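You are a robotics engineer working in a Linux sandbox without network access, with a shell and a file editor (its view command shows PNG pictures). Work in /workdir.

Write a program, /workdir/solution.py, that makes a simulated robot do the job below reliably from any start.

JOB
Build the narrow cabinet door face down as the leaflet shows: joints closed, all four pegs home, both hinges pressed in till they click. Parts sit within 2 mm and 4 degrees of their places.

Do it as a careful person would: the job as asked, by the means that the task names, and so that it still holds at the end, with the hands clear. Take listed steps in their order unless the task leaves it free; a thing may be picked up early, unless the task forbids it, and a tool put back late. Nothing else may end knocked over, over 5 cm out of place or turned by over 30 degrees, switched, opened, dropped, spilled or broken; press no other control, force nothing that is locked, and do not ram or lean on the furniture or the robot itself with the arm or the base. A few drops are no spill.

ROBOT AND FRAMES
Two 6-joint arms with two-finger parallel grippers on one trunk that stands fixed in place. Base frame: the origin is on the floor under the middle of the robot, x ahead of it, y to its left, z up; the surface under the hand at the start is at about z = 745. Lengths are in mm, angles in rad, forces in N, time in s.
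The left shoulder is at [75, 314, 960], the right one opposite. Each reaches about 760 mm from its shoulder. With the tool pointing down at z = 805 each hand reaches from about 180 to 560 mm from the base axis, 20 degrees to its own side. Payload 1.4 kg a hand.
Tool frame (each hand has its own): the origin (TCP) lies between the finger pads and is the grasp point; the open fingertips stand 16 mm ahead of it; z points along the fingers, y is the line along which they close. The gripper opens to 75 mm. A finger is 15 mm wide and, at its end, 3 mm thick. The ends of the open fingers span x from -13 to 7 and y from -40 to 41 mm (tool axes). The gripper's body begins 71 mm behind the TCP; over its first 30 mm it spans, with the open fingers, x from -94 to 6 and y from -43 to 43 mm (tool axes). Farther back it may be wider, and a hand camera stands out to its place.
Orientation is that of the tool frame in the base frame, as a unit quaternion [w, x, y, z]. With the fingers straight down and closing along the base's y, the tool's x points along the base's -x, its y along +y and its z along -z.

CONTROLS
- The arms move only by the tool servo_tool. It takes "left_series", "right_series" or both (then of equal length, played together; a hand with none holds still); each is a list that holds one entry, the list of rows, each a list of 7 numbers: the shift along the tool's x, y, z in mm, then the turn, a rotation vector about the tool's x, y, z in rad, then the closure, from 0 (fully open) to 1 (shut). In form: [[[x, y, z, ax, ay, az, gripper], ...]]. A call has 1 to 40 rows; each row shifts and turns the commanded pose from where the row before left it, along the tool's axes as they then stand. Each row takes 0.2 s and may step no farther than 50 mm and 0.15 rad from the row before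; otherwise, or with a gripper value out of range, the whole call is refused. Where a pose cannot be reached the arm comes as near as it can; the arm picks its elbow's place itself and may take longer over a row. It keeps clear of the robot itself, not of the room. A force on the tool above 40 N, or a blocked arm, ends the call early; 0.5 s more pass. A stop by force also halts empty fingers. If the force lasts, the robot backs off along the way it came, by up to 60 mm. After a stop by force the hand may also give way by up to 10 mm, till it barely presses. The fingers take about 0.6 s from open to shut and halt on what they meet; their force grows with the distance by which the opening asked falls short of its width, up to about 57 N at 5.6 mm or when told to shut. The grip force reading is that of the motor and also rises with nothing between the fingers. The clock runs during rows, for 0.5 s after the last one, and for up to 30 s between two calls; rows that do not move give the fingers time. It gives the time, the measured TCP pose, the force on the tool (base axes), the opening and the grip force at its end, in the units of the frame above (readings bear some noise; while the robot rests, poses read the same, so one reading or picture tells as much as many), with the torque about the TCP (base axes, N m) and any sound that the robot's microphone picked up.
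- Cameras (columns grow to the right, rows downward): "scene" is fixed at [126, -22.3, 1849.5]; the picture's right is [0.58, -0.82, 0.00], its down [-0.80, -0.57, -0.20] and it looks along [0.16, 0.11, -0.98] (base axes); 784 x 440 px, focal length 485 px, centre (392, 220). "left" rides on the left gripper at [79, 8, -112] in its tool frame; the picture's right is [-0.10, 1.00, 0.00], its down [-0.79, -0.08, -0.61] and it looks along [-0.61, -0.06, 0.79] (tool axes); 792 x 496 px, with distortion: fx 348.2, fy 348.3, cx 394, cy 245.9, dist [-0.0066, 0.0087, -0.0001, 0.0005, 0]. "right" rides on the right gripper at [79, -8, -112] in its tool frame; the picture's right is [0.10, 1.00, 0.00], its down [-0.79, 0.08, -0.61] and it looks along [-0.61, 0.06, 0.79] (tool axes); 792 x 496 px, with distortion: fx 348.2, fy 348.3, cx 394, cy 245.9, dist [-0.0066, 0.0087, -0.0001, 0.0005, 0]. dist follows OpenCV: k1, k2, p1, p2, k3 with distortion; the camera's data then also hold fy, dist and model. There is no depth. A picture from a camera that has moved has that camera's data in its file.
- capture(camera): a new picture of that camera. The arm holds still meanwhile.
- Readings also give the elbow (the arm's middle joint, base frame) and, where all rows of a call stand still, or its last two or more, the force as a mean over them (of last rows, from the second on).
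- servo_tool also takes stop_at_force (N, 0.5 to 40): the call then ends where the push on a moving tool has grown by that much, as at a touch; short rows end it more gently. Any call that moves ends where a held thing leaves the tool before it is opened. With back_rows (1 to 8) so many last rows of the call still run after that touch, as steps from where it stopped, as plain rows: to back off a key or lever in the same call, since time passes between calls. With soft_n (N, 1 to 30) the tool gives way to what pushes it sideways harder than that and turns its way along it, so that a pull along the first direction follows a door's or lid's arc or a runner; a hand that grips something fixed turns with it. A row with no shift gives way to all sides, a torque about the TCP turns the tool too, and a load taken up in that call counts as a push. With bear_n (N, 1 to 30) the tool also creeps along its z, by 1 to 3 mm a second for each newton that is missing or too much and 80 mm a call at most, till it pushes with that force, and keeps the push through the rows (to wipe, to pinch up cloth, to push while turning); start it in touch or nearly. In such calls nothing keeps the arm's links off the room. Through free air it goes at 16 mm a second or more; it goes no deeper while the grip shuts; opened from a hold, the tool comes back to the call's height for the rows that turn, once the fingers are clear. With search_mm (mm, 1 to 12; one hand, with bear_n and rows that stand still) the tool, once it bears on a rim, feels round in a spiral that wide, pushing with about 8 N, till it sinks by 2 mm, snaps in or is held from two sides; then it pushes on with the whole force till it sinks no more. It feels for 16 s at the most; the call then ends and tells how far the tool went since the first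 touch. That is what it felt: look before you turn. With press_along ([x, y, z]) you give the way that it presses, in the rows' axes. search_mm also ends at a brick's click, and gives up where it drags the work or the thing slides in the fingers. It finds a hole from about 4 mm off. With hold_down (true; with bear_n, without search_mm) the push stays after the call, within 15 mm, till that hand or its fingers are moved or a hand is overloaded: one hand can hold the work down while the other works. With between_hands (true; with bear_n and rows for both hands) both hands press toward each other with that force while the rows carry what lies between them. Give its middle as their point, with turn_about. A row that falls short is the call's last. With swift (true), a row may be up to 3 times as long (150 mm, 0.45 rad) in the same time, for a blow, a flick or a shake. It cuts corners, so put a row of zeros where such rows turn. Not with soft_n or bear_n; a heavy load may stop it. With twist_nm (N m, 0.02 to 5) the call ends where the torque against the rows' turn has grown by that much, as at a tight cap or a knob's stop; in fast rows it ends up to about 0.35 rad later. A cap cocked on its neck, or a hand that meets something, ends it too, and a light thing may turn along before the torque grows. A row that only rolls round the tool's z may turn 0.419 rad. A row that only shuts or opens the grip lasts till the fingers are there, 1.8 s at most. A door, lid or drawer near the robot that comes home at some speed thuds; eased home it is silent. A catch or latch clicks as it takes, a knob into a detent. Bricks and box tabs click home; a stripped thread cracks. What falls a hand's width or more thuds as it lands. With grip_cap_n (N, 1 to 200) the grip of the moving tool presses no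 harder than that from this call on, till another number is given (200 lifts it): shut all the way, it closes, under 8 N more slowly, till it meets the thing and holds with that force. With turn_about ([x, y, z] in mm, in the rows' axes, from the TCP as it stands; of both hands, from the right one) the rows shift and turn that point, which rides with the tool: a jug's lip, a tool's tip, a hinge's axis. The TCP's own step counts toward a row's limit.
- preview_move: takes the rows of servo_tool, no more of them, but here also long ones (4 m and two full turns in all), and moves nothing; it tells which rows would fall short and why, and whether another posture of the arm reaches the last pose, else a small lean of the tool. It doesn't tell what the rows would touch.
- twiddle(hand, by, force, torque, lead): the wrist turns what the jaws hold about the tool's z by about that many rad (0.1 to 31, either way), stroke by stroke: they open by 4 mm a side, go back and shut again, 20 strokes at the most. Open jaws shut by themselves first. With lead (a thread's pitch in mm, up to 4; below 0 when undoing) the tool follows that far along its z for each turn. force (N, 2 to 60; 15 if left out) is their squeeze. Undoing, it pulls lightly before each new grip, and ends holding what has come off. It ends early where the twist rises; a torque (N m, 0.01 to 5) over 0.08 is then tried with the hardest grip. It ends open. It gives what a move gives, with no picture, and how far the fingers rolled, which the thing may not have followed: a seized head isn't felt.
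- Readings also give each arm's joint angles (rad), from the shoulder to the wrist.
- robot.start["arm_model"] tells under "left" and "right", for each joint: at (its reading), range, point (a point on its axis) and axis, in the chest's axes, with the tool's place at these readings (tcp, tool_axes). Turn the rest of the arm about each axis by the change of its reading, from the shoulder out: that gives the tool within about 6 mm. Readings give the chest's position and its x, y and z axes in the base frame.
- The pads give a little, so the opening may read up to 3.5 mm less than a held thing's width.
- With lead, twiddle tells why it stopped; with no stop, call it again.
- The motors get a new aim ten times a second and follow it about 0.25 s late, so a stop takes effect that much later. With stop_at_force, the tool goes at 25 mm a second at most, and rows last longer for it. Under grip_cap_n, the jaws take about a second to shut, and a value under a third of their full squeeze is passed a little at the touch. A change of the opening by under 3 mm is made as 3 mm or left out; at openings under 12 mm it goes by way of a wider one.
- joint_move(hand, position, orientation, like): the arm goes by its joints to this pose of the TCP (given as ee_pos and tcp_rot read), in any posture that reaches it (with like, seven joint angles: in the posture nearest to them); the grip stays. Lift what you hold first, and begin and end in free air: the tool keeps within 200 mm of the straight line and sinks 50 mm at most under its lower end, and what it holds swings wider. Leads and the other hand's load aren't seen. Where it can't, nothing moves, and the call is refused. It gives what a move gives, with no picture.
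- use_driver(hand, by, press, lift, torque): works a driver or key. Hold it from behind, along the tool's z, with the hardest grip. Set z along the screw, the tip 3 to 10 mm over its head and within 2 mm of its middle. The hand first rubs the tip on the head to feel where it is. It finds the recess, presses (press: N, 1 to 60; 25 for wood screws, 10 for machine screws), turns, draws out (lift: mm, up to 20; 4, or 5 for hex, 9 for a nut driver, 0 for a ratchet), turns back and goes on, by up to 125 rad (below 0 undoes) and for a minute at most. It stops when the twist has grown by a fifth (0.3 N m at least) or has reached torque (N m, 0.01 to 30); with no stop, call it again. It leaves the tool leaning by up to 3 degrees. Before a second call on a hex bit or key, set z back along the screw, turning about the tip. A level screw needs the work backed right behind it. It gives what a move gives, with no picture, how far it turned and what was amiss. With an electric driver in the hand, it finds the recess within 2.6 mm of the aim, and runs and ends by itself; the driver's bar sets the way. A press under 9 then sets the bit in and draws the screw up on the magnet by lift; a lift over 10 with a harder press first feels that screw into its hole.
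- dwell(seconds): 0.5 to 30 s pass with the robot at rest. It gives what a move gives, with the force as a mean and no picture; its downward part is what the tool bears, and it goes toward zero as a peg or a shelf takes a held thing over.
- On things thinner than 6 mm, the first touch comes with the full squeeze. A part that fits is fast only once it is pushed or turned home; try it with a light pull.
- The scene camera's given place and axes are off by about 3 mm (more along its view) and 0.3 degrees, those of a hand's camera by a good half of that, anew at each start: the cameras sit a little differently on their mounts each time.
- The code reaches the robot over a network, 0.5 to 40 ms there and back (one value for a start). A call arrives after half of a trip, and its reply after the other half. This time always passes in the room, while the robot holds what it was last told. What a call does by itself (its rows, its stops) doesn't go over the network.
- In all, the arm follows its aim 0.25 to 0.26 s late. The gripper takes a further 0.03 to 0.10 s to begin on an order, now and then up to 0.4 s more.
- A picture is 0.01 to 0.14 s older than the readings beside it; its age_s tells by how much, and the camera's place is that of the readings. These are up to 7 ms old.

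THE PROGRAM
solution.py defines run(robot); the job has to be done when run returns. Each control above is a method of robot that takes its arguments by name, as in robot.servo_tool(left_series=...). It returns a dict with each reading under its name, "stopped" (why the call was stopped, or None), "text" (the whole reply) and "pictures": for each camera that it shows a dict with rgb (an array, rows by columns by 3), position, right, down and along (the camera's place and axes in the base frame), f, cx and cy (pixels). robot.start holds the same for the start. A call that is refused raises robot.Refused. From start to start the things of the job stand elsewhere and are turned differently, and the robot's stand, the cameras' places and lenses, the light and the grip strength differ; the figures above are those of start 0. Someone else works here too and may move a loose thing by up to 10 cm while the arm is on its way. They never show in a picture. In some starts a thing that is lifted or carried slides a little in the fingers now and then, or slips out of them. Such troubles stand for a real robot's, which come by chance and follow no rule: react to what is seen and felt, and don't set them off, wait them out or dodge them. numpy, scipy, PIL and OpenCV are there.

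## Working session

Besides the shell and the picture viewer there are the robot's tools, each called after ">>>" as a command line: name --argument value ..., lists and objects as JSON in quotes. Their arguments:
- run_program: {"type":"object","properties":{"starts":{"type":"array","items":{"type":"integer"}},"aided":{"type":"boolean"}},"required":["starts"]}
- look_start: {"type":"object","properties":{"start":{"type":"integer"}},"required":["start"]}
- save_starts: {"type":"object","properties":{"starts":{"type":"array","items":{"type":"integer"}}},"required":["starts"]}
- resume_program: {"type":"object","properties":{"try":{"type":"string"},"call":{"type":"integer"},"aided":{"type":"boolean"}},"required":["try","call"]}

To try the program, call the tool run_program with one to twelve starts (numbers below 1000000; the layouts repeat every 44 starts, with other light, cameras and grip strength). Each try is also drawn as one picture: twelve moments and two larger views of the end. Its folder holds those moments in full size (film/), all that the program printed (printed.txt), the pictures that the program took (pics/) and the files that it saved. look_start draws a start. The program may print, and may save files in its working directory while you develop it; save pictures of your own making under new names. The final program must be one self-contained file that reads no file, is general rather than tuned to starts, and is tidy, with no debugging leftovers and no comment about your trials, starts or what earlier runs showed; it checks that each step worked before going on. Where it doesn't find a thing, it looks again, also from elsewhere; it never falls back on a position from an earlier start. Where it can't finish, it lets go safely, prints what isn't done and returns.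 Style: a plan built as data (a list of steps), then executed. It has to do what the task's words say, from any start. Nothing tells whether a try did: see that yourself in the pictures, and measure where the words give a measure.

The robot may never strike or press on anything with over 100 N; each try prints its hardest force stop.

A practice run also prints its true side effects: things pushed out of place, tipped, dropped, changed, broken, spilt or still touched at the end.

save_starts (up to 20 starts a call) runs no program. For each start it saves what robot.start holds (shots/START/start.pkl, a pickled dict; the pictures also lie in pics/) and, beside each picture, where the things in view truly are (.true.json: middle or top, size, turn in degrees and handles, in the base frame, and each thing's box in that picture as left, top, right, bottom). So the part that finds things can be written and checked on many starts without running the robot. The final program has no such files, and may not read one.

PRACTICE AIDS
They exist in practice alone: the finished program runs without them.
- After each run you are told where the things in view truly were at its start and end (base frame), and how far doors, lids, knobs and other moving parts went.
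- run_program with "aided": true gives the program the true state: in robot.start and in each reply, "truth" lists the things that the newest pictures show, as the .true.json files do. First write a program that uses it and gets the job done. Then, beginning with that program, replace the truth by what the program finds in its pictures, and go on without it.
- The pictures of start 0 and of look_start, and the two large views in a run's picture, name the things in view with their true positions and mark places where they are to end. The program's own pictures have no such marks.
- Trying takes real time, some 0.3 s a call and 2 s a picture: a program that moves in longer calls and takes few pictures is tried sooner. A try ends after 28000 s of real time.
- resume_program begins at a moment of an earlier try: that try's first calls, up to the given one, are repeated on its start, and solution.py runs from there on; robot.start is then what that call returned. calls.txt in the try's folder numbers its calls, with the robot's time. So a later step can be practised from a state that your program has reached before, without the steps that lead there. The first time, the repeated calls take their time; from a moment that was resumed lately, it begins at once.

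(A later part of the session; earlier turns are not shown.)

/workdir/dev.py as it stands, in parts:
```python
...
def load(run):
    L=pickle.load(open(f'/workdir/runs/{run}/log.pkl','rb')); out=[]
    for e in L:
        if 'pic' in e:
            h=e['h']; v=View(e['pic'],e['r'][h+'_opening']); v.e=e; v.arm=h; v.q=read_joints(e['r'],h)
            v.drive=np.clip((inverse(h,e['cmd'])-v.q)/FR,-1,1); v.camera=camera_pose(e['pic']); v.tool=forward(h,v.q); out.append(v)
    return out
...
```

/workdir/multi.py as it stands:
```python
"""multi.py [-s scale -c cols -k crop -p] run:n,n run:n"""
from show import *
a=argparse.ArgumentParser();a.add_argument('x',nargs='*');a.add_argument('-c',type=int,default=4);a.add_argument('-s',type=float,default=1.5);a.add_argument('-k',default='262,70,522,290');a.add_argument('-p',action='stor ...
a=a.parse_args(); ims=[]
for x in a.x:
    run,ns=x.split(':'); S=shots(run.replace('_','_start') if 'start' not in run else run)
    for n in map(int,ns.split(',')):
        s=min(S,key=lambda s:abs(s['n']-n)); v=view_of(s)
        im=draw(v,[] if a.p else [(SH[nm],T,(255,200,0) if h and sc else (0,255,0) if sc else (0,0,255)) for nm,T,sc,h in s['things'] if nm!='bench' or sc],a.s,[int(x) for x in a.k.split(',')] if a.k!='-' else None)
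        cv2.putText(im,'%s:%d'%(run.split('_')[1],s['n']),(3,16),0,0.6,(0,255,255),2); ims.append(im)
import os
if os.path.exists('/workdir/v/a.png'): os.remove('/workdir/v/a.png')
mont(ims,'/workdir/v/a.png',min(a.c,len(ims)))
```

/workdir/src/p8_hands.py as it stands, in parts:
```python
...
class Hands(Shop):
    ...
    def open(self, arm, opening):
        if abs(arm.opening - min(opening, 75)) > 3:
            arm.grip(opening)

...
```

```bash
cd /workdir; cat > jl.py <<'EOF'
import sys,pickle,numpy as np
np.set_printoptions(precision=3,suppress=True,linewidth=200)
run=sys.argv[1].replace('_','_start'); a,b=map(int,sys.argv[2:4]); h=sys.argv[4]; h={'l':'left','r':'right'}[h]
for n,name,r in pickle.load(open(f'/workdir/runs/{run}/log.pkl','rb'))['log']:
    if a<=n<=b: print(n,r[h+'_ee_pos'],np.array(r[h+'_joint angles'])[[0,1,3,4,5,6]],np.round(r.get(h+'_mean force',r[h+'_ft_force'])),r[h+'_opening'],(r['stopped'] or '')[:70],r.get('heard',''),[l[:150] for l in r['text'].split('\n') if 'short' in l or 'near' in l])
EOF
python3 jl.py 025_3 46 56 l; python3 jl.py 025_9 46 56 l; python3 multi.py 025_3:49,104 025_9:49,57 025_41:68 025_42:66 025_30:99,129 -s 1.2 -k 232,40,552,320
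```

```text
46 [330.6, 324.3, 826.0] [-0.091  0.738  1.616  1.227  1.574  0.026] [ 0. -0.  0.] 38.1   []
48 [331.1, 324.7, 811.6] [-0.091  0.77   1.625  1.185  1.574  0.016] [0. 0. 1.] 38.1   []
50 [328.1, 323.7, 781.5] [-0.093  0.84   1.646  1.107  1.571  0.021] [-1.  1.  6.] 37.8   []
51 [328.4, 322.5, 781.4] [-0.086  0.841  1.644  1.107  1.574  0.021] [-1.  0.  7.] 37.8   []
52 [328.5, 322.6, 781.1] [-0.086  0.841  1.644  1.107  1.574  0.017] [-1.  1.  9.] 37.8   []
53 [328.7, 322.4, 780.9] [-0.086  0.841  1.644  1.105  1.574  0.019] [-2.  1. 10.] 37.8   []
54 [328.8, 322.5, 780.6] [-0.086  0.843  1.644  1.103  1.574  0.019] [-2.  1. 12.] 37.8   []
55 [329.1, 322.5, 780.2] [-0.086  0.843  1.644  1.101  1.574  0.019] [-2.  1. 13.] 37.8   []
56 [329.2, 322.5, 780.2] [-0.084  0.843  1.644  1.101  1.574  0.019] [-1.  1. 14.] 37.8   []
46 [226.9, 357.6, 821.4] [ 0.176  0.586  2.171  1.012  1.983 -0.501] [0. 0. 0.] 38.0   []
48 [233.2, 358.2, 802.5] [ 0.168  0.648  2.157  0.944  1.988 -0.487] [-1.  0.  1.] 38.0   []
50 [227.2, 359.6, 776.3] [ 0.168  0.744  2.162  0.86   1.99  -0.487] [-2. -1.  5.] 38.0   []
51 [227.4, 359.8, 777.0] [ 0.166  0.749  2.155  0.871  1.991 -0.487] [-3. -1.  7.] 37.6   []
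52 [227.3, 359.4, 777.0] [ 0.166  0.752  2.154  0.874  1.988 -0.489] [-3. -1.  8.] 38.0   []
53 [227.3, 359.4, 776.8] [ 0.166  0.752  2.154  0.874  1.988 -0.489] [-2. -2. 10.] 38.0   []
54 [227.4, 359.3, 777.3] [ 0.166  0.756  2.149  0.881  1.986 -0.489] [-2. -2. 12.] 38.0   []
55 [227.3, 359.5, 777.1] [ 0.166  0.757  2.149  0.881  1.986 -0.489] [-2. -2. 12.] 37.6   []
56 [227.3, 359.5, 777.1] [ 0.166  0.757  2.147  0.881  1.986 -0.489] [-2. -3. 12.] 37.6   []
```

View /workdir/v/a.png

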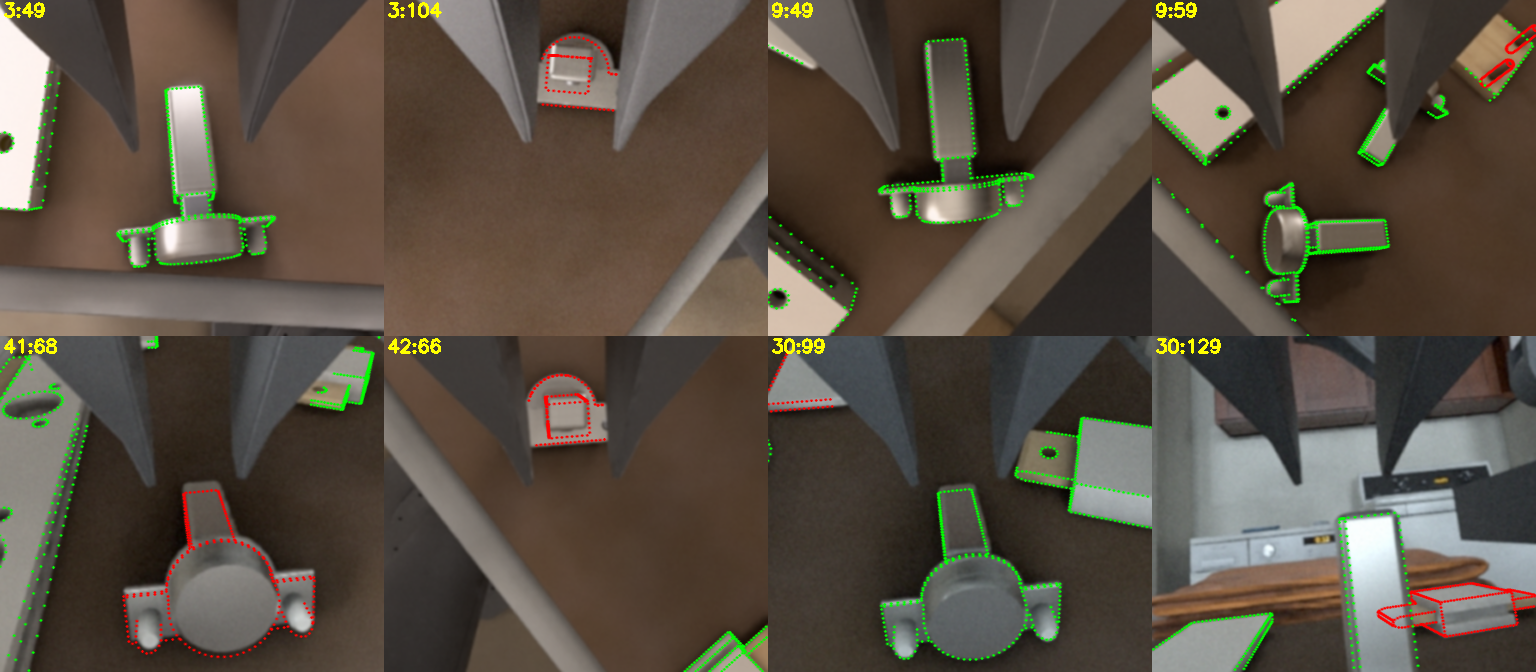

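```bash
cd /workdir; ls; wc -l src/*; cat src/p1_geometry.py src/p2_shapes.py
```

```text
__pycache__
cfg.py
dev.py
devrun.py
ed.py
jl.py
kin.py
mk_hinge.py
mont.py
multi.py
nt.sh
off.py
old
pics
replay.py
runs
shapes.py
shots
show.py
solution.py
src
start0
stub.py
t2.py
t_close.py
t_dims.py
t_fing.py
t_groove.py
t_hinge.py
t_margin.py
t_plan.py
t_survey.py
truth.py
v
vis.py
      0 src/__pycache__
    155 src/p1_geometry.py
    176 src/p2_shapes.py
    183 src/p3_vision.py
    144 src/p4_chart.py
    190 src/p5_arm.py
    416 src/p6_shop.py
     52 src/p7_parts.py
    293 src/p8_hands.py
    297 src/p9_job.py
   1906 total
"""Builds the narrow cabinet door: rails, panel, plain stile, pegs and hinges, in the leaflet's order.

Lengths are in mm, angles in rad and forces in N. The door frame has its origin under the middle of the
bored stile, x toward the fence, y to the left and z up.
"""
import itertools

import cv2
import numpy as np
from scipy.sparse.csgraph import dijkstra
from scipy.spatial import ConvexHull
from scipy.spatial.transform import Rotation


class Setback(Exception):
    """An attempt did not work; the step may be tried again."""


# ---------------------------------------------------------------- poses

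DOWN = np.diag([-1.0, 1.0, -1.0])
UP = np.array([0.0, 0.0, 1.0])
DEG = np.pi / 180


def rx(a):
    c, s = np.cos(a), np.sin(a)
    return np.array([[1, 0, 0], [0, c, -s], [0, s, c]])


def ry(a):
    c, s = np.cos(a), np.sin(a)
    return np.array([[c, 0, s], [0, 1, 0], [-s, 0, c]])


def rz(a):
    c, s = np.cos(a), np.sin(a)
    return np.array([[c, -s, 0], [s, c, 0], [0, 0, 1]])


def rot(vector):
    return cv2.Rodrigues(np.array(vector, float))[0]


def rotvec(R):
    return Rotation.from_matrix(R[:3, :3]).as_rotvec()


def pose(R=None, p=(0, 0, 0)):
    T = np.eye(4)
    if R is not None:
        T[:3, :3] = R
    T[:3, 3] = p
    return T


def at(x=0.0, y=0.0, z=0.0, yaw=0.0):
    return pose(rz(yaw), (x, y, z))


def inv(T):
    return pose(T[:3, :3].T, -T[:3, :3].T @ T[:3, 3])


def apply(T, points):
    return np.asarray(points, float) @ T[:3, :3].T + T[:3, 3]


def unit(v):
    return v / (np.linalg.norm(v, axis=-1, keepdims=True) + 1e-12)


def nudge(T, x):
    """T shifted by x[:3] and turned about its own origin by x[3:], both along the outer axes."""
    return pose(rot(x[3:6]) @ T[:3, :3], T[:3, 3] + x[:3])


def gap(A, B):
    """The nudge that takes A to B."""
    return np.r_[B[:3, 3] - A[:3, 3], rotvec(B[:3, :3] @ A[:3, :3].T)]


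def raised(T, height):
    return at(z=height) @ T


def yaw_of(T):
    return np.arctan2(-T[0, 1], T[1, 1])


def tilt_of(T):
    return np.arccos(np.clip(T[2, 2], -1, 1))


def levers(frames, axes, point):
    """How a body at point moves when it is turned about each axis through each frame's origin."""
    axes = np.array(axes)
    return np.vstack([np.cross(axes, point - np.array([F[:3, 3] for F in frames])).T, axes.T])


def carried(A, B):
    """The nudge that B gets from a nudge of A, if it rides on A."""
    return np.hstack([np.eye(6, 3), levers([A] * 3, np.eye(3), B[:3, 3])])


# ---------------------------------------------------------------- arm kinematics

SIDE = {'left': 1, 'right': -1}
JOINT_LOW = np.array([-2.583, -1.535, 0.035, -1.535, -1.535, -2.059])
JOINT_HIGH = np.array([3.019, 2.059, 3.054, 1.535, 1.535, 2.059])
STIFFNESS = np.array([80.0, 80.0, 80.0, 10.0, 10.0, 10.0])
WRIST = np.array([-44.0, 0.0, -166.3])


def read_joints(reply, hand):
    return np.array(reply[hand + '_joint angles'])[[0, 1, 3, 4, 5, 6]] - (0, 0, 0, 0, np.pi / 2, 0)


def links(hand, q):
    """The frames of the six joints and of the tool."""
    s = SIDE[hand]
    frames = [pose(rz(-s * q[0]), (60, 300 * s, 960))]
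    for R, p in ((ry(q[1]), (20, 0, 0)), (ry(q[2] - np.pi / 2), (0, 0, 264)), (ry(q[3] - np.pi / 2), (245, 0, 60)),
                 (rx(s * q[4]), (0, 0, -74)), (rz(s * q[5]), (0, 0, 0)), (DOWN, (-44, 0, -166.3))):
        frames.append(frames[-1] @ pose(R, p))
    return frames


def forward(hand, q):
    return links(hand, q)[-1]


def jacobian(hand, q, point):
    """How a point of the tool frame moves and turns with each joint."""
    s, L = SIDE[hand], links(hand, q)
    axes = [-s * L[0][:3, 2], L[1][:3, 1], L[2][:3, 1], L[3][:3, 1], s * L[4][:3, 0], s * L[5][:3, 2]]
    return levers(L[:6], axes, apply(L[6], point))


def inverse(hand, T):
    """The joints that put the tool at T, which may be a stack of poses; NaN where that is out of reach."""
    s = SIDE[hand]
    wx, wy, wz = np.moveaxis(T[..., :3, :3] @ WRIST + T[..., :3, 3] - (60, 300 * s, 960), -1, 0)
    azimuth = np.arctan2(wy, wx)
    M, c, n = T[..., :3, :3] @ DOWN, np.cos(azimuth)[..., None], np.sin(azimuth)[..., None]
    out, across = c * M[..., 0, :] + n * M[..., 1, :], c * M[..., 1, :] - n * M[..., 0, :]
    pitch, lean = np.arctan2(out[..., 2], M[..., 2, 2]), -np.arcsin(np.clip(across[..., 2], -1, 1))
    x, z = np.hypot(wx, wy) - 20 + 74 * np.sin(pitch), wz + 74 * np.cos(pitch)
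    upper, fore = 264, np.hypot(245, 60)
    cosine = (x * x + z * z - upper ** 2 - fore ** 2) / (2 * upper * fore)
    bend = np.arccos(np.where(abs(cosine) > 1, np.nan, cosine))
    shoulder = np.arctan2(x, z) - np.arctan2(fore * np.sin(bend), upper + fore * cosine)
    elbow = bend + np.arctan2(60, 245)
    roll = np.arctan2(across[..., 0], across[..., 1])
    return np.stack([-s * azimuth, shoulder, elbow, pitch - shoulder - elbow + np.pi, s * lean, s * roll], -1)
from p1_geometry import *
# ---------------------------------------------------------------- shapes


class Solid:
    """A convex body: its planes, and its edges with the normals of the two faces that meet there."""

    def __init__(self, corners):
        self.corners = np.array(corners, float)
        hull = ConvexHull(self.corners)
        faces = hull.equations
        self.planes = np.unique(np.round(faces, 5), axis=0)
        self.edges = [(*self.corners[np.delete(triangle, k)], faces[i, :3], faces[j, :3])
                      for i, (triangle, neighbours) in enumerate(zip(hull.simplices, hull.neighbors))
                      for k, j in enumerate(neighbours) if j > i and faces[i, :3] @ faces[j, :3] < 0.9999]

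    def distance(self, points):
        return (points @ self.planes[:, :3].T + self.planes[:, 3]).max(1)

    def hides(self, eye, points, grow=-0.3):
        normals = self.planes[:, :3]
        slope = (points - eye) @ normals.T
        cut = -(normals @ eye + self.planes[:, 3] - grow) / np.where(slope == 0, 1e-9, slope)
        enter, leave = np.where(slope < 0, cut, 0).max(1), np.where(slope >= 0, cut, 1).min(1)
        return np.maximum(enter, 0) < np.minimum(leave, 1)


class Blot:
    """A dark hole, in front of which a dark thing's outline cannot be told."""

    def __init__(self, x, y, z, radius):
        self.centre, self.radius = np.array([x, y, z], float), radius

    def hides(self, eye, points, grow):
        return np.linalg.norm(np.cross(unit(points - eye), self.centre - eye), axis=1) < self.radius + grow


def box(xs, ys, zs):
    return Solid(list(itertools.product(xs, ys, zs)))


def drum(x, y, rings, sides=20):
    angles = np.arange(sides) * 2 * np.pi / sides
    return Solid([(x + r * np.cos(a), y + r * np.sin(a), z) for r, z in rings for a in angles])


class Body:
    """Convex solids with points along their edges, to measure clearances."""

    def __init__(self, solids, step=7.0):
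        self.solids = solids
        self.corners = np.vstack([s.corners for s in solids])
        inner = [a + t * (b - a) for s in solids for a, b, _, _ in s.edges
                 for t in np.linspace(0, 1, int(np.linalg.norm(b - a) / step) + 2)[1:-1]]
        self.points = np.vstack([self.corners] + inner + [s.corners.mean(0) for s in solids])
        self.low, self.high = self.corners.min(0), self.corners.max(0)
        self.middle, self.radius = (self.low + self.high) / 2, np.linalg.norm(self.high - self.low) / 2

    def distance(self, points, enough):
        near = points[(np.maximum(self.low - points, points - self.high) < enough).all(1)]
        return min([enough] + [s.distance(near).min() for s in self.solids]) if len(near) else enough


def clearance(a, place_a, b, place_b, enough=30.0):
    """The distance between two bodies, below zero where they overlap, and no more than enough."""
    T = inv(place_b) @ place_a
    middle = apply(T, a.middle)
    if np.linalg.norm(middle - np.clip(middle, b.low, b.high)) > a.radius + enough:
        return enough
    return min(b.distance(apply(T, a.points), enough), a.distance(apply(inv(T), b.points), enough))


class Shape(Body):
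    """A body with the edges that a camera sees: outlines, creases, and lines and holes on its faces."""
    SMOOTH, CREASE, LINE, HOLE = range(4)

    def __init__(self, solids, holes=(), lines=(), step=3.0, bright=True):
        super().__init__(solids)
        self.bright, self.blots = bright, [Blot(*hole) for hole in holes]
        edges = [(a, b, n, m, (n - m) * np.sign(round(n[2] - m[2], 2)), self.CREASE if n @ m < 0.5 else self.SMOOTH)
                 for s in solids for a, b, n, m in s.edges]
        edges += [(np.array(a, float), np.array(b, float), n, n, light, self.LINE) for a, b, n, light in lines]
        rows = []
        for a, b, n, m, light, kind in edges:
            length = np.linalg.norm(b - a)
            count = max(1, round(min(length / step, 5 * np.sqrt(length / step))))
            rows += [np.r_[a + (k + 0.5) / count * (b - a), (b - a) / length, n, m, light, kind] for k in range(count)]
        for x, y, z, r in holes:
            for a in np.linspace(0, 2 * np.pi, int(np.clip(2.5 * r, 12, 32)), endpoint=False):
                c, s = np.cos(a), np.sin(a)
                rows.append(np.r_[x + r * c, y + r * s, z, -s, c, 0, UP, UP, c, s, 0, self.HOLE])
        rows = np.array(rows)
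        bare = [s.distance(rows[:, :3] + 0.3 * rows[:, k:k + 3]) > 0.1 for s in solids for k in (6, 9)]
        rows = rows[np.all(bare, 0) | (rows[:, 15] >= self.LINE)]
        self.edge, self.tangent, self.face_a, self.face_b, self.light = np.split(rows[:, :15], 5, axis=1)
        self.kind = rows[:, 15]

    def seen_from(self, eye):
        """Which edge points show from eye, and toward which side of each the picture is lighter."""
        toward = unit(eye - self.edge)
        a, b = (self.face_a * toward).sum(1), (self.face_b * toward).sum(1)
        outline = (a > 0) != (b > 0)
        shows = outline | ((a > 0) & (b > 0) & (self.kind != self.SMOOTH))
        index = np.flatnonzero(shows & ((self.kind < self.LINE) | (a > 0.2)))
        for s in self.solids:
            index = index[~s.hides(eye, self.edge[index])]
        return index, np.where(outline[:, None], -(self.face_a + self.face_b), self.light)[index]


class Outline:
    """Lines that are seen whole, from one side."""
    bright = False

    def __init__(self, lines, step=2.0):
        pieces = [(a + t * (b - a), unit(b - a)) for line in lines for a, b in zip(line, line[1:])
                  for t in np.arange(0.5, np.linalg.norm(b - a), step) / np.linalg.norm(b - a)]
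        self.edge, self.tangent = np.array(pieces).transpose(1, 0, 2)
        self.kind = np.full(len(pieces), Shape.LINE)

    def seen_from(self, eye):
        return np.arange(len(self.edge)), 0 * self.edge


def stile_shape(bored):
    holes = [(-12, y, 19, 4.15) for y in (-124, 124)]
    if bored:
        holes += [(3.5, y, 19, 17.6) for y in (-62, 62)] + [(-6, y + d, 19, 4.15) for y in (-62, 62) for d in (-24.5, 24.5)]
    return Shape([box((-26, 26), (-150, 150), (0, 19))], holes, [((-26, -141, 13), (-26, 141, 13), (-1, 0, 0), UP)])


def rail_shape():
    tenons = [Solid([(s * x, y, 9.5 + z * half) for x, half in ((24, 3), (48, 3), (52, 1.5)) for y in (-17, 17) for z in (-1, 1)])
              for s in (1, -1)]
    body = [box((-24, 24), (-26, 26), (13, 19)), box((-24, 24), (-19, 26), (6, 13)), box((-24, 24), (-26, 26), (0, 6))]
    return Shape(body + tenons, [(x, 0, 12.5, 4.4) for x in (-38, 38)], step=2)


def hinge_shape():
    cup = [drum(0, 0, [(16, 0), (17.4, 2.2), (17.4, 12)], 24), drum(0, 0, [(18, 12), (18, 13)], 24)]
    flange = [box((-18.25, 0.5), (-32, 32), (12, 13))]
    dowels = [drum(-9.5, y, [(2.5, 0.5), (4.1, 3), (4.1, 12)], 10) for y in (-24.5, 24.5)]
    arm = [box((-4, 6.5), (-5.5, 5.5), (12, 23.5)), box((-5.5, 7.75), (-8, 8), (23.5, 72))]
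    return Shape(cup + flange + dowels + arm, step=2, bright=False)


BORED_STILE, PLAIN_STILE, RAIL, HINGE = stile_shape(True), stile_shape(False), rail_shape(), hinge_shape()
PANEL = Shape([box((-29.5, 29.5), (-103, 103), (6.5, 12)), box((-17, 17), (-91, 91), (0, 6.5))])
PEG = Shape([drum(0, 0, [(2.8, 0), (4, 2), (4, 34), (2.8, 36)], 12)], [(0, 0, 36, 2.9)], step=1.5, bright=False)

BOARD_Z = 754.0
BOARD, FENCE, PEG_BLOCK = box((-280.5, 254.5), (-410, 410), (-9, 0)), box((31.6, 46), (-160, 160), (0, 14)), box((-62, 12), (223, 292), (0, 12))
BENCH = Shape([BOARD, FENCE, PEG_BLOCK], step=5, bright=False)
PEG_STORE = [(-50, 235), (-50, 280), (0, 235), (0, 280)]
BENCH.blots = [Blot(x, y, 12, 4.6) for x, y in PEG_STORE]
LEAFLET = Body([Solid([(x, y, z) for x, z in ((52, 0), (218, 275), (250, 275), (250, 0)) for y in (-212, 212)])], 15)
TABLE = Body([box((-900, 900), (-900, 900), (-60, -9))], 2000)
GROUND, FITTINGS = Body([BOARD] + TABLE.solids, 2000), Body([FENCE, PEG_BLOCK])
BESIDE_BOARD = Body([box((-280, 250), (-800, -425), (-9, 40))], 25)
SHELF = Body([box((-100, 175), (-428, 428), (788, 857))], 15)

FINGER = np.array([(7, 0, 15), (7, 2.5, 15), (-6, 0, 16.4), (-6, 2.5, 16.4), (7, 25, -56), (7, 27, -72), (7, 0, -72),
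                   (-60, 0, -50), (-60, 14, -50), (-62, 0, -72), (-62, 27, -72)], float)
FINGER_OUTLINE = np.array([(-43.3, 0, -38), (-5.9, 0, 16.4), (7, 0.5, 13.8), (7, 2.1, 13.8), (7, 7, -13.2), (7, 18.2, -40)])
FINGERTIP = np.array([0.5, 0.0, 15.7])
FINGER_AXIS = np.array([0.3, 0.0, 0.954])
HANDS = {}


def hand_body(opening):
    """The gripper with its wrist and camera, in the tool frame; the camera comes last."""
    half = round(opening / 2)
    if half not in HANDS:
        fingers = [Solid((FINGER + (0, half, 0)) * (1, s, 1)) for s in (1, -1)]
        HANDS[half] = Body(fingers + [box((-94, 7), (-48, 48), (-104, -64)), drum(-44, 0, [(36, -104), (36, -200)], 8),
                                      box((0, 98), (-26, 26), (-140, -94))])
    return HANDS[half]wc: src/__pycache__: Is a directory
```

```bash
cd /workdir; cat src/p3_vision.py
```

```text
from p2_shapes import *
# ---------------------------------------------------------------- pictures


def camera_pose(picture):
    U, _, V = np.linalg.svd(np.c_[picture['right'], picture['down'], picture['along']])
    return pose(U @ V, picture['position'])


class View:
    """A hand camera's picture, with the places of the camera and of the hand that hides a part of it."""

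    def __init__(self, picture, opening):
        self.focal = np.array([picture['f'], picture.get('fy', picture['f'])])
        self.centre = np.array([picture['cx'], picture['cy']])
        self.distortion = np.array(picture.get('dist', np.zeros(5)), float)
        self.colour = cv2.GaussianBlur(picture['rgb'].astype(np.float32), (0, 0), 0.8)
        self.grey = self.colour @ np.float32([0.3, 0.3, 0.4])
        self.tint = self.colour @ np.float32([1, 0, -1]) - self.grey * (self.colour.mean((0, 1)) @ np.float32([0.5, 0, -0.5]) / self.grey.mean())
        self.slopes = slopes(self.grey, 1.5)
        self.hand = hand_body(opening).solids[:3]
        self.camera = self.tool = np.eye(4)

    @property
    def eye(self):
        return self.camera[:3, 3]

    def project(self, points):
        C = apply(inv(self.camera), points)
        x, y = C[..., 0] / np.maximum(C[..., 2], 1), C[..., 1] / np.maximum(C[..., 2], 1)
        k1, k2, p1, p2, k3 = self.distortion
        r = np.minimum(x * x + y * y, 2.5)
        g = 1 + r * (k1 + r * (k2 + r * k3))
        bent = [x * g + 2 * p1 * x * y + p2 * (r + 2 * x * x), y * g + p1 * (r + 2 * y * y) + 2 * p2 * x * y]
        return np.stack(bent, -1) * self.focal + self.centre

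    def rays(self, pixels):
        K = np.array([[self.focal[0], 0, self.centre[0]], [0, self.focal[1], self.centre[1]], [0, 0, 1]])
        flat = cv2.undistortPoints(np.array(pixels, float).reshape(-1, 1, 2), K, self.distortion)[:, 0]
        return unit(np.c_[flat, np.ones(len(flat))] @ self.camera[:3, :3].T)

    def shows(self, points, others=(), grow=1.5):
        """Which points lie in the picture, behind neither the hand nor the other (place, solids)."""
        pixels = self.project(points)
        ok = ((pixels > 4) & (pixels < np.array(self.grey.shape[::-1]) - 5)).all(1)
        ok &= (points - self.eye) @ self.camera[:3, 2] > 15
        for T, solids in [(self.tool, self.hand), *others]:
            local = inv(T)
            for s in solids:
                ok[ok] = ~s.hides(apply(local, self.eye), apply(local, points[ok]), grow - (solids is self.hand))
        return ok

    def sample(self, pixels, image=None):
        pixels = np.float32(pixels)
        return cv2.remap(self.grey if image is None else image, pixels[..., 0], pixels[..., 1], cv2.INTER_LINEAR,
                         borderMode=cv2.BORDER_REPLICATE)


def slopes(grey, blur, soft=3.0):
    """The gradient of a picture, with strong edges cut down to length one."""
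    grey = cv2.GaussianBlur(grey, (0, 0), blur)
    G = np.stack([cv2.Sobel(grey, cv2.CV_32F, 1, 0), cv2.Sobel(grey, cv2.CV_32F, 0, 1)], -1) / 8
    return G / (np.linalg.norm(G, axis=2, keepdims=True) + soft)


def contour(view, shape, T, others=()):
    """The shape's edge points in view: indices, pixels, normals, whether these point to the light, and their share of all."""
    index, light = shape.seen_from(apply(inv(T), view.eye))
    points = apply(T, shape.edge[index])
    ok = view.shows(points, others)
    index, light, points = index[ok], light[ok], points[ok]
    pixels = view.project(points)
    along = view.project(points + 0.2 * shape.tangent[index] @ T[:3, :3].T) - pixels
    normals = unit(along[:, ::-1] * (1, -1))
    side = ((view.project(points + 0.2 * light @ T[:3, :3].T) - pixels) * normals).sum(1)
    signed = (abs(side) > 1e-4) & (shape.bright | (shape.kind[index] == Shape.HOLE))
    return index, pixels, normals * np.where(side < 0, -1, 1)[:, None], signed, ok.sum() / max(1, len(ok))


def nearest_edges(view, pixels, normals, signed, reach):
    """For each point, how far along its normal the picture has an edge, and how clear that is."""
    steps = np.arange(-reach - 1.5, reach + 1.6, 0.5)
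    line = pixels[:, None] + steps[None, :, None] * normals[:, None]
    profile, tint = view.sample(line), view.sample(line, view.tint)
    scale = np.sqrt((profile[:, 4:] + profile[:, :-4]) / 200 + 0.15)
    rise, change = (profile[:, 4:] - profile[:, :-4]) / scale, (tint[:, 4:] - tint[:, :-4]) / scale
    rise, steps = np.where(signed[:, None], np.maximum(rise, -0.25 * rise), np.hypot(rise, change)), steps[2:-2]
    middle = rise[:, 1:-1]
    peaks = (middle >= rise[:, :-2]) & (middle > rise[:, 2:])
    merit = np.where(peaks, middle / (middle + 25) * np.exp(-0.5 * (steps[1:-1] / (0.8 * reach)) ** 2), 0)
    k, rows = merit.argmax(1) + 1, np.arange(len(pixels))
    a, b, c = rise[rows, k - 1], rise[rows, k], rise[rows, k + 1]
    offset = steps[k] + 0.25 * np.clip((a - c) / np.minimum(a - 2 * b + c, -1e-6), -2, 2)
    return offset, np.where(merit.max(1) > 0, np.clip((b - 4) / 16, 0, 1), 0)


def balance(normals):
    """Weights that give each direction of edge about the same say."""
    weights = 1 / (((normals @ normals.T) ** 16).sum(1) + 0.06 * len(normals))
    return weights / weights.sum()


class Fit:
    """A shape's place in a picture; info and pull are the curvature and the slope of the edges' evidence there.

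    The score is the share of its edge points that the picture bears out; trust also asks for edges of all
    directions and for most of the shape to be in view.
    """

    def __init__(self, T, score=0.0, merit=0.0, count=0, shown=0.0, info=np.zeros((6, 6)), pull=np.zeros(6)):
        self.T, self.score, self.count, self.shown, self.info, self.pull = T, score, count, shown, info, pull
        self.trust = merit * (0.4 + 0.6 * shown)


def refine(view, shape, T, prior, spread, others=(), reaches=(7, 5, 3, 2, 2)):
    """Draws the shape from T onto the picture's edges, held to prior by the covariance spread."""
    held = np.zeros((7, 7))
    held[:6, :6], held[6, 6] = np.linalg.inv(spread), 16.0
    bloom = 0.0
    for reach in reaches:
        index, pixels, normals, signed, shown = contour(view, shape, T, others)
        if len(index) < 12:
            return Fit(T)
        offset, strength = nearest_edges(view, pixels, normals, signed, reach)
        found = pixels + offset[:, None] * normals
        for _ in range(3):
            points = apply(T, shape.edge[index])
            pixels = view.project(points)
            moves = np.stack([((view.project(points + 0.1 * axis) - pixels) * normals).sum(1) * 10 for axis in np.eye(3)], 1)
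            J = np.c_[moves, np.cross(points - T[:3, 3], moves), -1.0 * signed]
            miss = ((found - pixels) * normals).sum(1) + bloom * signed
            weight = 0.4 * strength / (1 + (miss / (0.22 * reach)) ** 2) ** 2
            H = J.T @ (J * weight[:, None])
            step = np.linalg.solve(H + held, J.T @ (weight * miss) - held @ np.r_[gap(prior, T), bloom])
            T, bloom = nudge(T, step), bloom + step[6]
    agreed = strength * np.exp(-0.5 * (miss - J @ step) ** 2 / (0.65 + 0.1 * (moves ** 2).sum(1)))
    info = H[:6, :6] - np.outer(H[:6, 6], H[6, :6]) / (H[6, 6] + held[6, 6])
    return Fit(T, agreed.mean(), agreed @ balance(normals), len(index), shown, info, held[:6, :6] @ gap(prior, T))


def slide(view, shape, T, reach, others=(), keep=2, share=0.0):
    """The best matches, as (merit, place), of the shape shifted across the picture by up to reach pixels."""
    index, pixels, normals, signed, shown = contour(view, shape, T, others)
    if len(index) < 12 or shown < share:
        return []
    some = np.unique(np.linspace(0, len(index) - 1, 140).astype(int))
    u, v = np.round(pixels[some]).astype(int).T[:, :, None, None]
    shifts = np.arange(-reach, reach + 1, 2)
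    height, width = view.grey.shape
    G = view.slopes[np.clip(v + shifts[:, None], 0, height - 1), np.clip(u + shifts, 0, width - 1)]
    n = np.float32(normals[some])[:, None, None]
    match = G[..., 0] * n[..., 0] + G[..., 1] * n[..., 1]
    merit = np.tensordot(balance(normals[some]), np.where(signed[some, None, None], np.maximum(match, 0), match) ** 2, 1)
    rows, columns = np.nonzero(merit >= cv2.dilate(merit, np.ones((5, 5))))
    middle = apply(T, shape.edge[index].mean(0))
    pixel, matches = view.project(middle), []
    for k in np.argsort(-merit[rows, columns])[:keep]:
        a, b = view.rays([pixel, pixel + (shifts[columns[k]], shifts[rows[k]])])
        matches.append((merit[rows[k], columns[k]], pose(T[:3, :3], T[:3, 3] + (b - a) * np.linalg.norm(middle - view.eye))))
    return matches


def locate(view, shape, guesses, spread, reach, others=(), keep=3):
    """The best fit of the shape near any of the guessed places."""
    matches = [(merit, T, guess) for guess in guesses for merit, T in slide(view, shape, guess, reach, others, min(keep, 3))]
    fits = [refine(view, shape, T, guess, spread, others) for _, T, guess in sorted(matches, key=lambda m: -m[0])[:keep]]
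    return max(fits, key=lambda fit: fit.score, default=Fit(guesses[0]))


def sight_mount(start, hand):
    """The camera in the tool frame, corrected by where it sees its own fingers."""
    opening = start[hand + '_opening']
    view = View(start['pictures'][hand], opening)
    view.camera, view.hand = inv(forward(hand, read_joints(start, hand))) @ camera_pose(start['pictures'][hand]), []
    fingers = Outline([(FINGER_OUTLINE + (0, opening / 2, 0)) * (1, s, 1) for s in (1, -1)])
    spread = variances(2.5, 2.5, 2.5, 0.003, 0.003, 0.003)
    fit = locate(view, fingers, [at(-0.55 * d, 0, 0.83 * d) for d in range(-6, 7, 2)], spread, 16, (), 7)
    fit = refine(view, fingers, fit.T, np.eye(4), spread, (), (3, 2))
    return inv(fit.T) @ view.camera if fit.score > 0.5 else view.camera


def variances(*sigmas):
    return np.diag(np.square(np.array(sigmas, float)))
```

```bash
cd /workdir; cat src/p4_chart.py
```

```text
from p3_vision import *
# ---------------------------------------------------------------- where the arms and the things truly are

OFFSETS, WANDER, PLAY, FLEX, SAG, BASE, FLANGE = (slice(6 * k, 6 * k + 6) for k in range(7))
ARM_SIGMA = np.r_[0.02, 0.04, 0.04, 0.05, 0.04, 0.04,
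                  0.0007, 0.001, 0.001, 0.0015, 0.0015, 0.0015,
                  [0.003] * 6,
                  0.04, 0.01, 0.02, 0.015, 0.03, 0.03,
                  0.01, 0.02, 0.02, 0.02, 0.01, 0.005,
                  5, 5, 7, 0.015, 0.015, 0.003,
                  2.5, 2.5, 2.5, 0.015, 0.015, 0.02]
AT_EASE = np.zeros((2, 6))
FIT_NOISE = variances(0.12, 0.12, 0.2, 0.002, 0.002, 0.001)


class Chart:
    """A Kalman filter over the errors of both arms and the places of the things that their cameras see."""

    def __init__(self, start):
        self.mount = {hand: sight_mount(start, hand) for hand in SIDE}
        self.errors = {hand: np.zeros(len(ARM_SIGMA)) for hand in SIDE}
        for errors in self.errors.values():
            errors[PLAY], errors[FLEX] = (-0.003, -0.001, -0.001, -0.001, -0.002, -0.001), (-0.14, -0.026, -0.06, -0.04, -0.11, -0.04)
        self.slots = {hand: np.arange(len(ARM_SIGMA)) + k * len(ARM_SIGMA) for k, hand in enumerate(SIDE)}
        self.P = np.diag(np.tile(ARM_SIGMA, 2) ** 2)
        self.things = []

    def ends(self, hand):
        """The corrections at the arm's foot and at its tool."""
        x, shoulder = self.errors[hand], at(60, 300 * SIDE[hand], 960)
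        return nudge(shoulder, x[BASE]) @ inv(shoulder), nudge(np.eye(4), x[FLANGE])

    def frames(self, hand, q, effort=AT_EASE):
        """The true tool and joints, and the joints' loads, at the readings q; effort is each joint's last way and its strain."""
        x, L = self.errors[hand], links(hand, q)
        out = [np.hypot(*(F[:2, 3] - L[0][:2, 3])) for F in L]
        load = np.r_[q[0] - 0.4, (out[4] - 350) / 300, (out[4] - out[2] - 200) / 300, (out[6] - out[3]) / 300, q[4], q[5] - 0.4]
        true = q + x[OFFSETS] + x[WANDER] + x[PLAY] * effort[0] + x[FLEX] * effort[1] + x[SAG] * load
        foot, flange = self.ends(hand)
        return foot @ forward(hand, true) @ flange, true, load

    def tool(self, hand, q, effort=AT_EASE):
        return self.frames(hand, q, effort)[0]

    def rough_joints(self, hand, T):
        """The readings, but for the sag, at which the tool truly is at T, which may be a stack of poses."""
        foot, flange = self.ends(hand)
        return inverse(hand, inv(foot) @ T @ inv(flange)) - self.errors[hand][OFFSETS] - self.errors[hand][WANDER]

    def joints(self, hand, T):
        """The joint readings at which the tool truly is at T, or None."""
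        q = rough = self.rough_joints(hand, T)
        if np.isnan(q).any():
            return None
        for _ in range(2):
            q = rough - self.errors[hand][SAG] * self.frames(hand, q)[2]
        return q

    def sensitivity(self, hand, q, effort, point):
        """How a point that rides with the camera moves with each error of the arm."""
        tool, true, load = self.frames(hand, q, effort)
        J = jacobian(hand, true, (point - tool[:3, 3]) @ forward(hand, true)[:3, :3])

        def rigid(origin, R):
            return np.hstack([np.vstack([R, np.zeros((3, 3))]), levers([origin] * 3, R.T, point)])

        return np.hstack([J, J, J * effort[0], J * effort[1], J * load, rigid(links(hand, q)[0], np.eye(3)),
                          rigid(tool, tool[:3, :3])])

    def travelled(self, hand, distance):
        """The part of the error that belongs to a posture fades as the arm leaves it."""
        kept, index = np.exp(-distance / 0.8 - min(0.12, 20 * distance)), self.slots[hand][WANDER]
        self.errors[hand][WANDER] *= kept
        self.P[index] *= kept
        self.P[:, index] *= kept
        self.P[index, index] += (1 - kept ** 2) * ARM_SIGMA[WANDER] ** 2

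    def doubt(self, hand):
        index = self.slots[hand][WANDER]
        self.P[index, index] += (2 * ARM_SIGMA[WANDER]) ** 2

    def put(self, thing, T, spread):
        """Forgets what was known of the thing's place."""
        if thing not in self.things:
            self.things.append(thing)
            self.slots[thing] = len(self.P) + np.arange(6)
            self.P = np.pad(self.P, (0, 6))
        index = self.slots[thing]
        thing.T = T
        self.P[index] = self.P[:, index] = 0
        self.P[np.ix_(index, index)] = spread

    def tie(self, thing, other, spread, offset=np.eye(4)):
        """Puts the thing at an offset from the other one, as uncertain as that and by spread more."""
        self.put(thing, other.T @ offset, spread)
        copy = np.eye(len(self.P))
        copy[np.ix_(self.slots[thing], self.slots[other])] = carried(other.T, thing.T)
        self.P = copy @ self.P @ copy.T

    def loosen(self, thing, spread):
        self.P[np.ix_(self.slots[thing], self.slots[thing])] += spread

    def jolt(self, things, spread):
        """Allows for the things having moved as one, about the first of them."""
        G = np.zeros((len(self.P), 6))
        for thing in things:
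            G[self.slots[thing]] = carried(things[0].T, thing.T)
        self.P += G @ spread @ G.T

    def relation(self, view, thing):
        J = np.zeros((6, len(self.P)))
        J[:, self.slots[view.arm]] = -self.sensitivity(view.arm, view.q, view.effort, thing.T[:3, 3])
        J[:, self.slots[thing]] = np.eye(6)
        return J

    def spread(self, view, thing):
        """The covariance of the thing's place as seen from this view's camera."""
        J = self.relation(view, thing)
        return J @ self.P @ J.T + FIT_NOISE

    def aim(self, view):
        view.tool = self.tool(view.arm, view.q, view.effort)
        view.camera = view.tool @ self.mount[view.arm]

    def surprise(self, view, thing, fit):
        """How many standard deviations the fit lies from what was expected."""
        S = self.spread(view, thing)
        shift = S @ np.linalg.solve(fit.info @ S + np.eye(6), fit.info @ gap(thing.T, fit.T) + fit.pull)
        return np.sqrt(shift @ np.linalg.solve(S, shift))

    def update(self, view, thing, fit):
        seen, done = inv(view.camera) @ fit.T, np.zeros(len(self.P))
        for _ in range(3):
            J = self.relation(view, thing)
            gain = self.P @ J.T @ np.linalg.inv(fit.info @ (J @ self.P @ J.T + FIT_NOISE) + np.eye(6))
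            step = gain @ (fit.info @ (gap(thing.T, view.camera @ seen) + J @ done) + fit.pull) - done
            done += step
            for hand in SIDE:
                self.errors[hand] += step[self.slots[hand]]
            for other in self.things:
                other.T = nudge(other.T, step[self.slots[other]])
            self.aim(view)
        self.P -= gain @ fit.info @ J @ self.P
        self.P = (self.P + self.P.T) / 2
```

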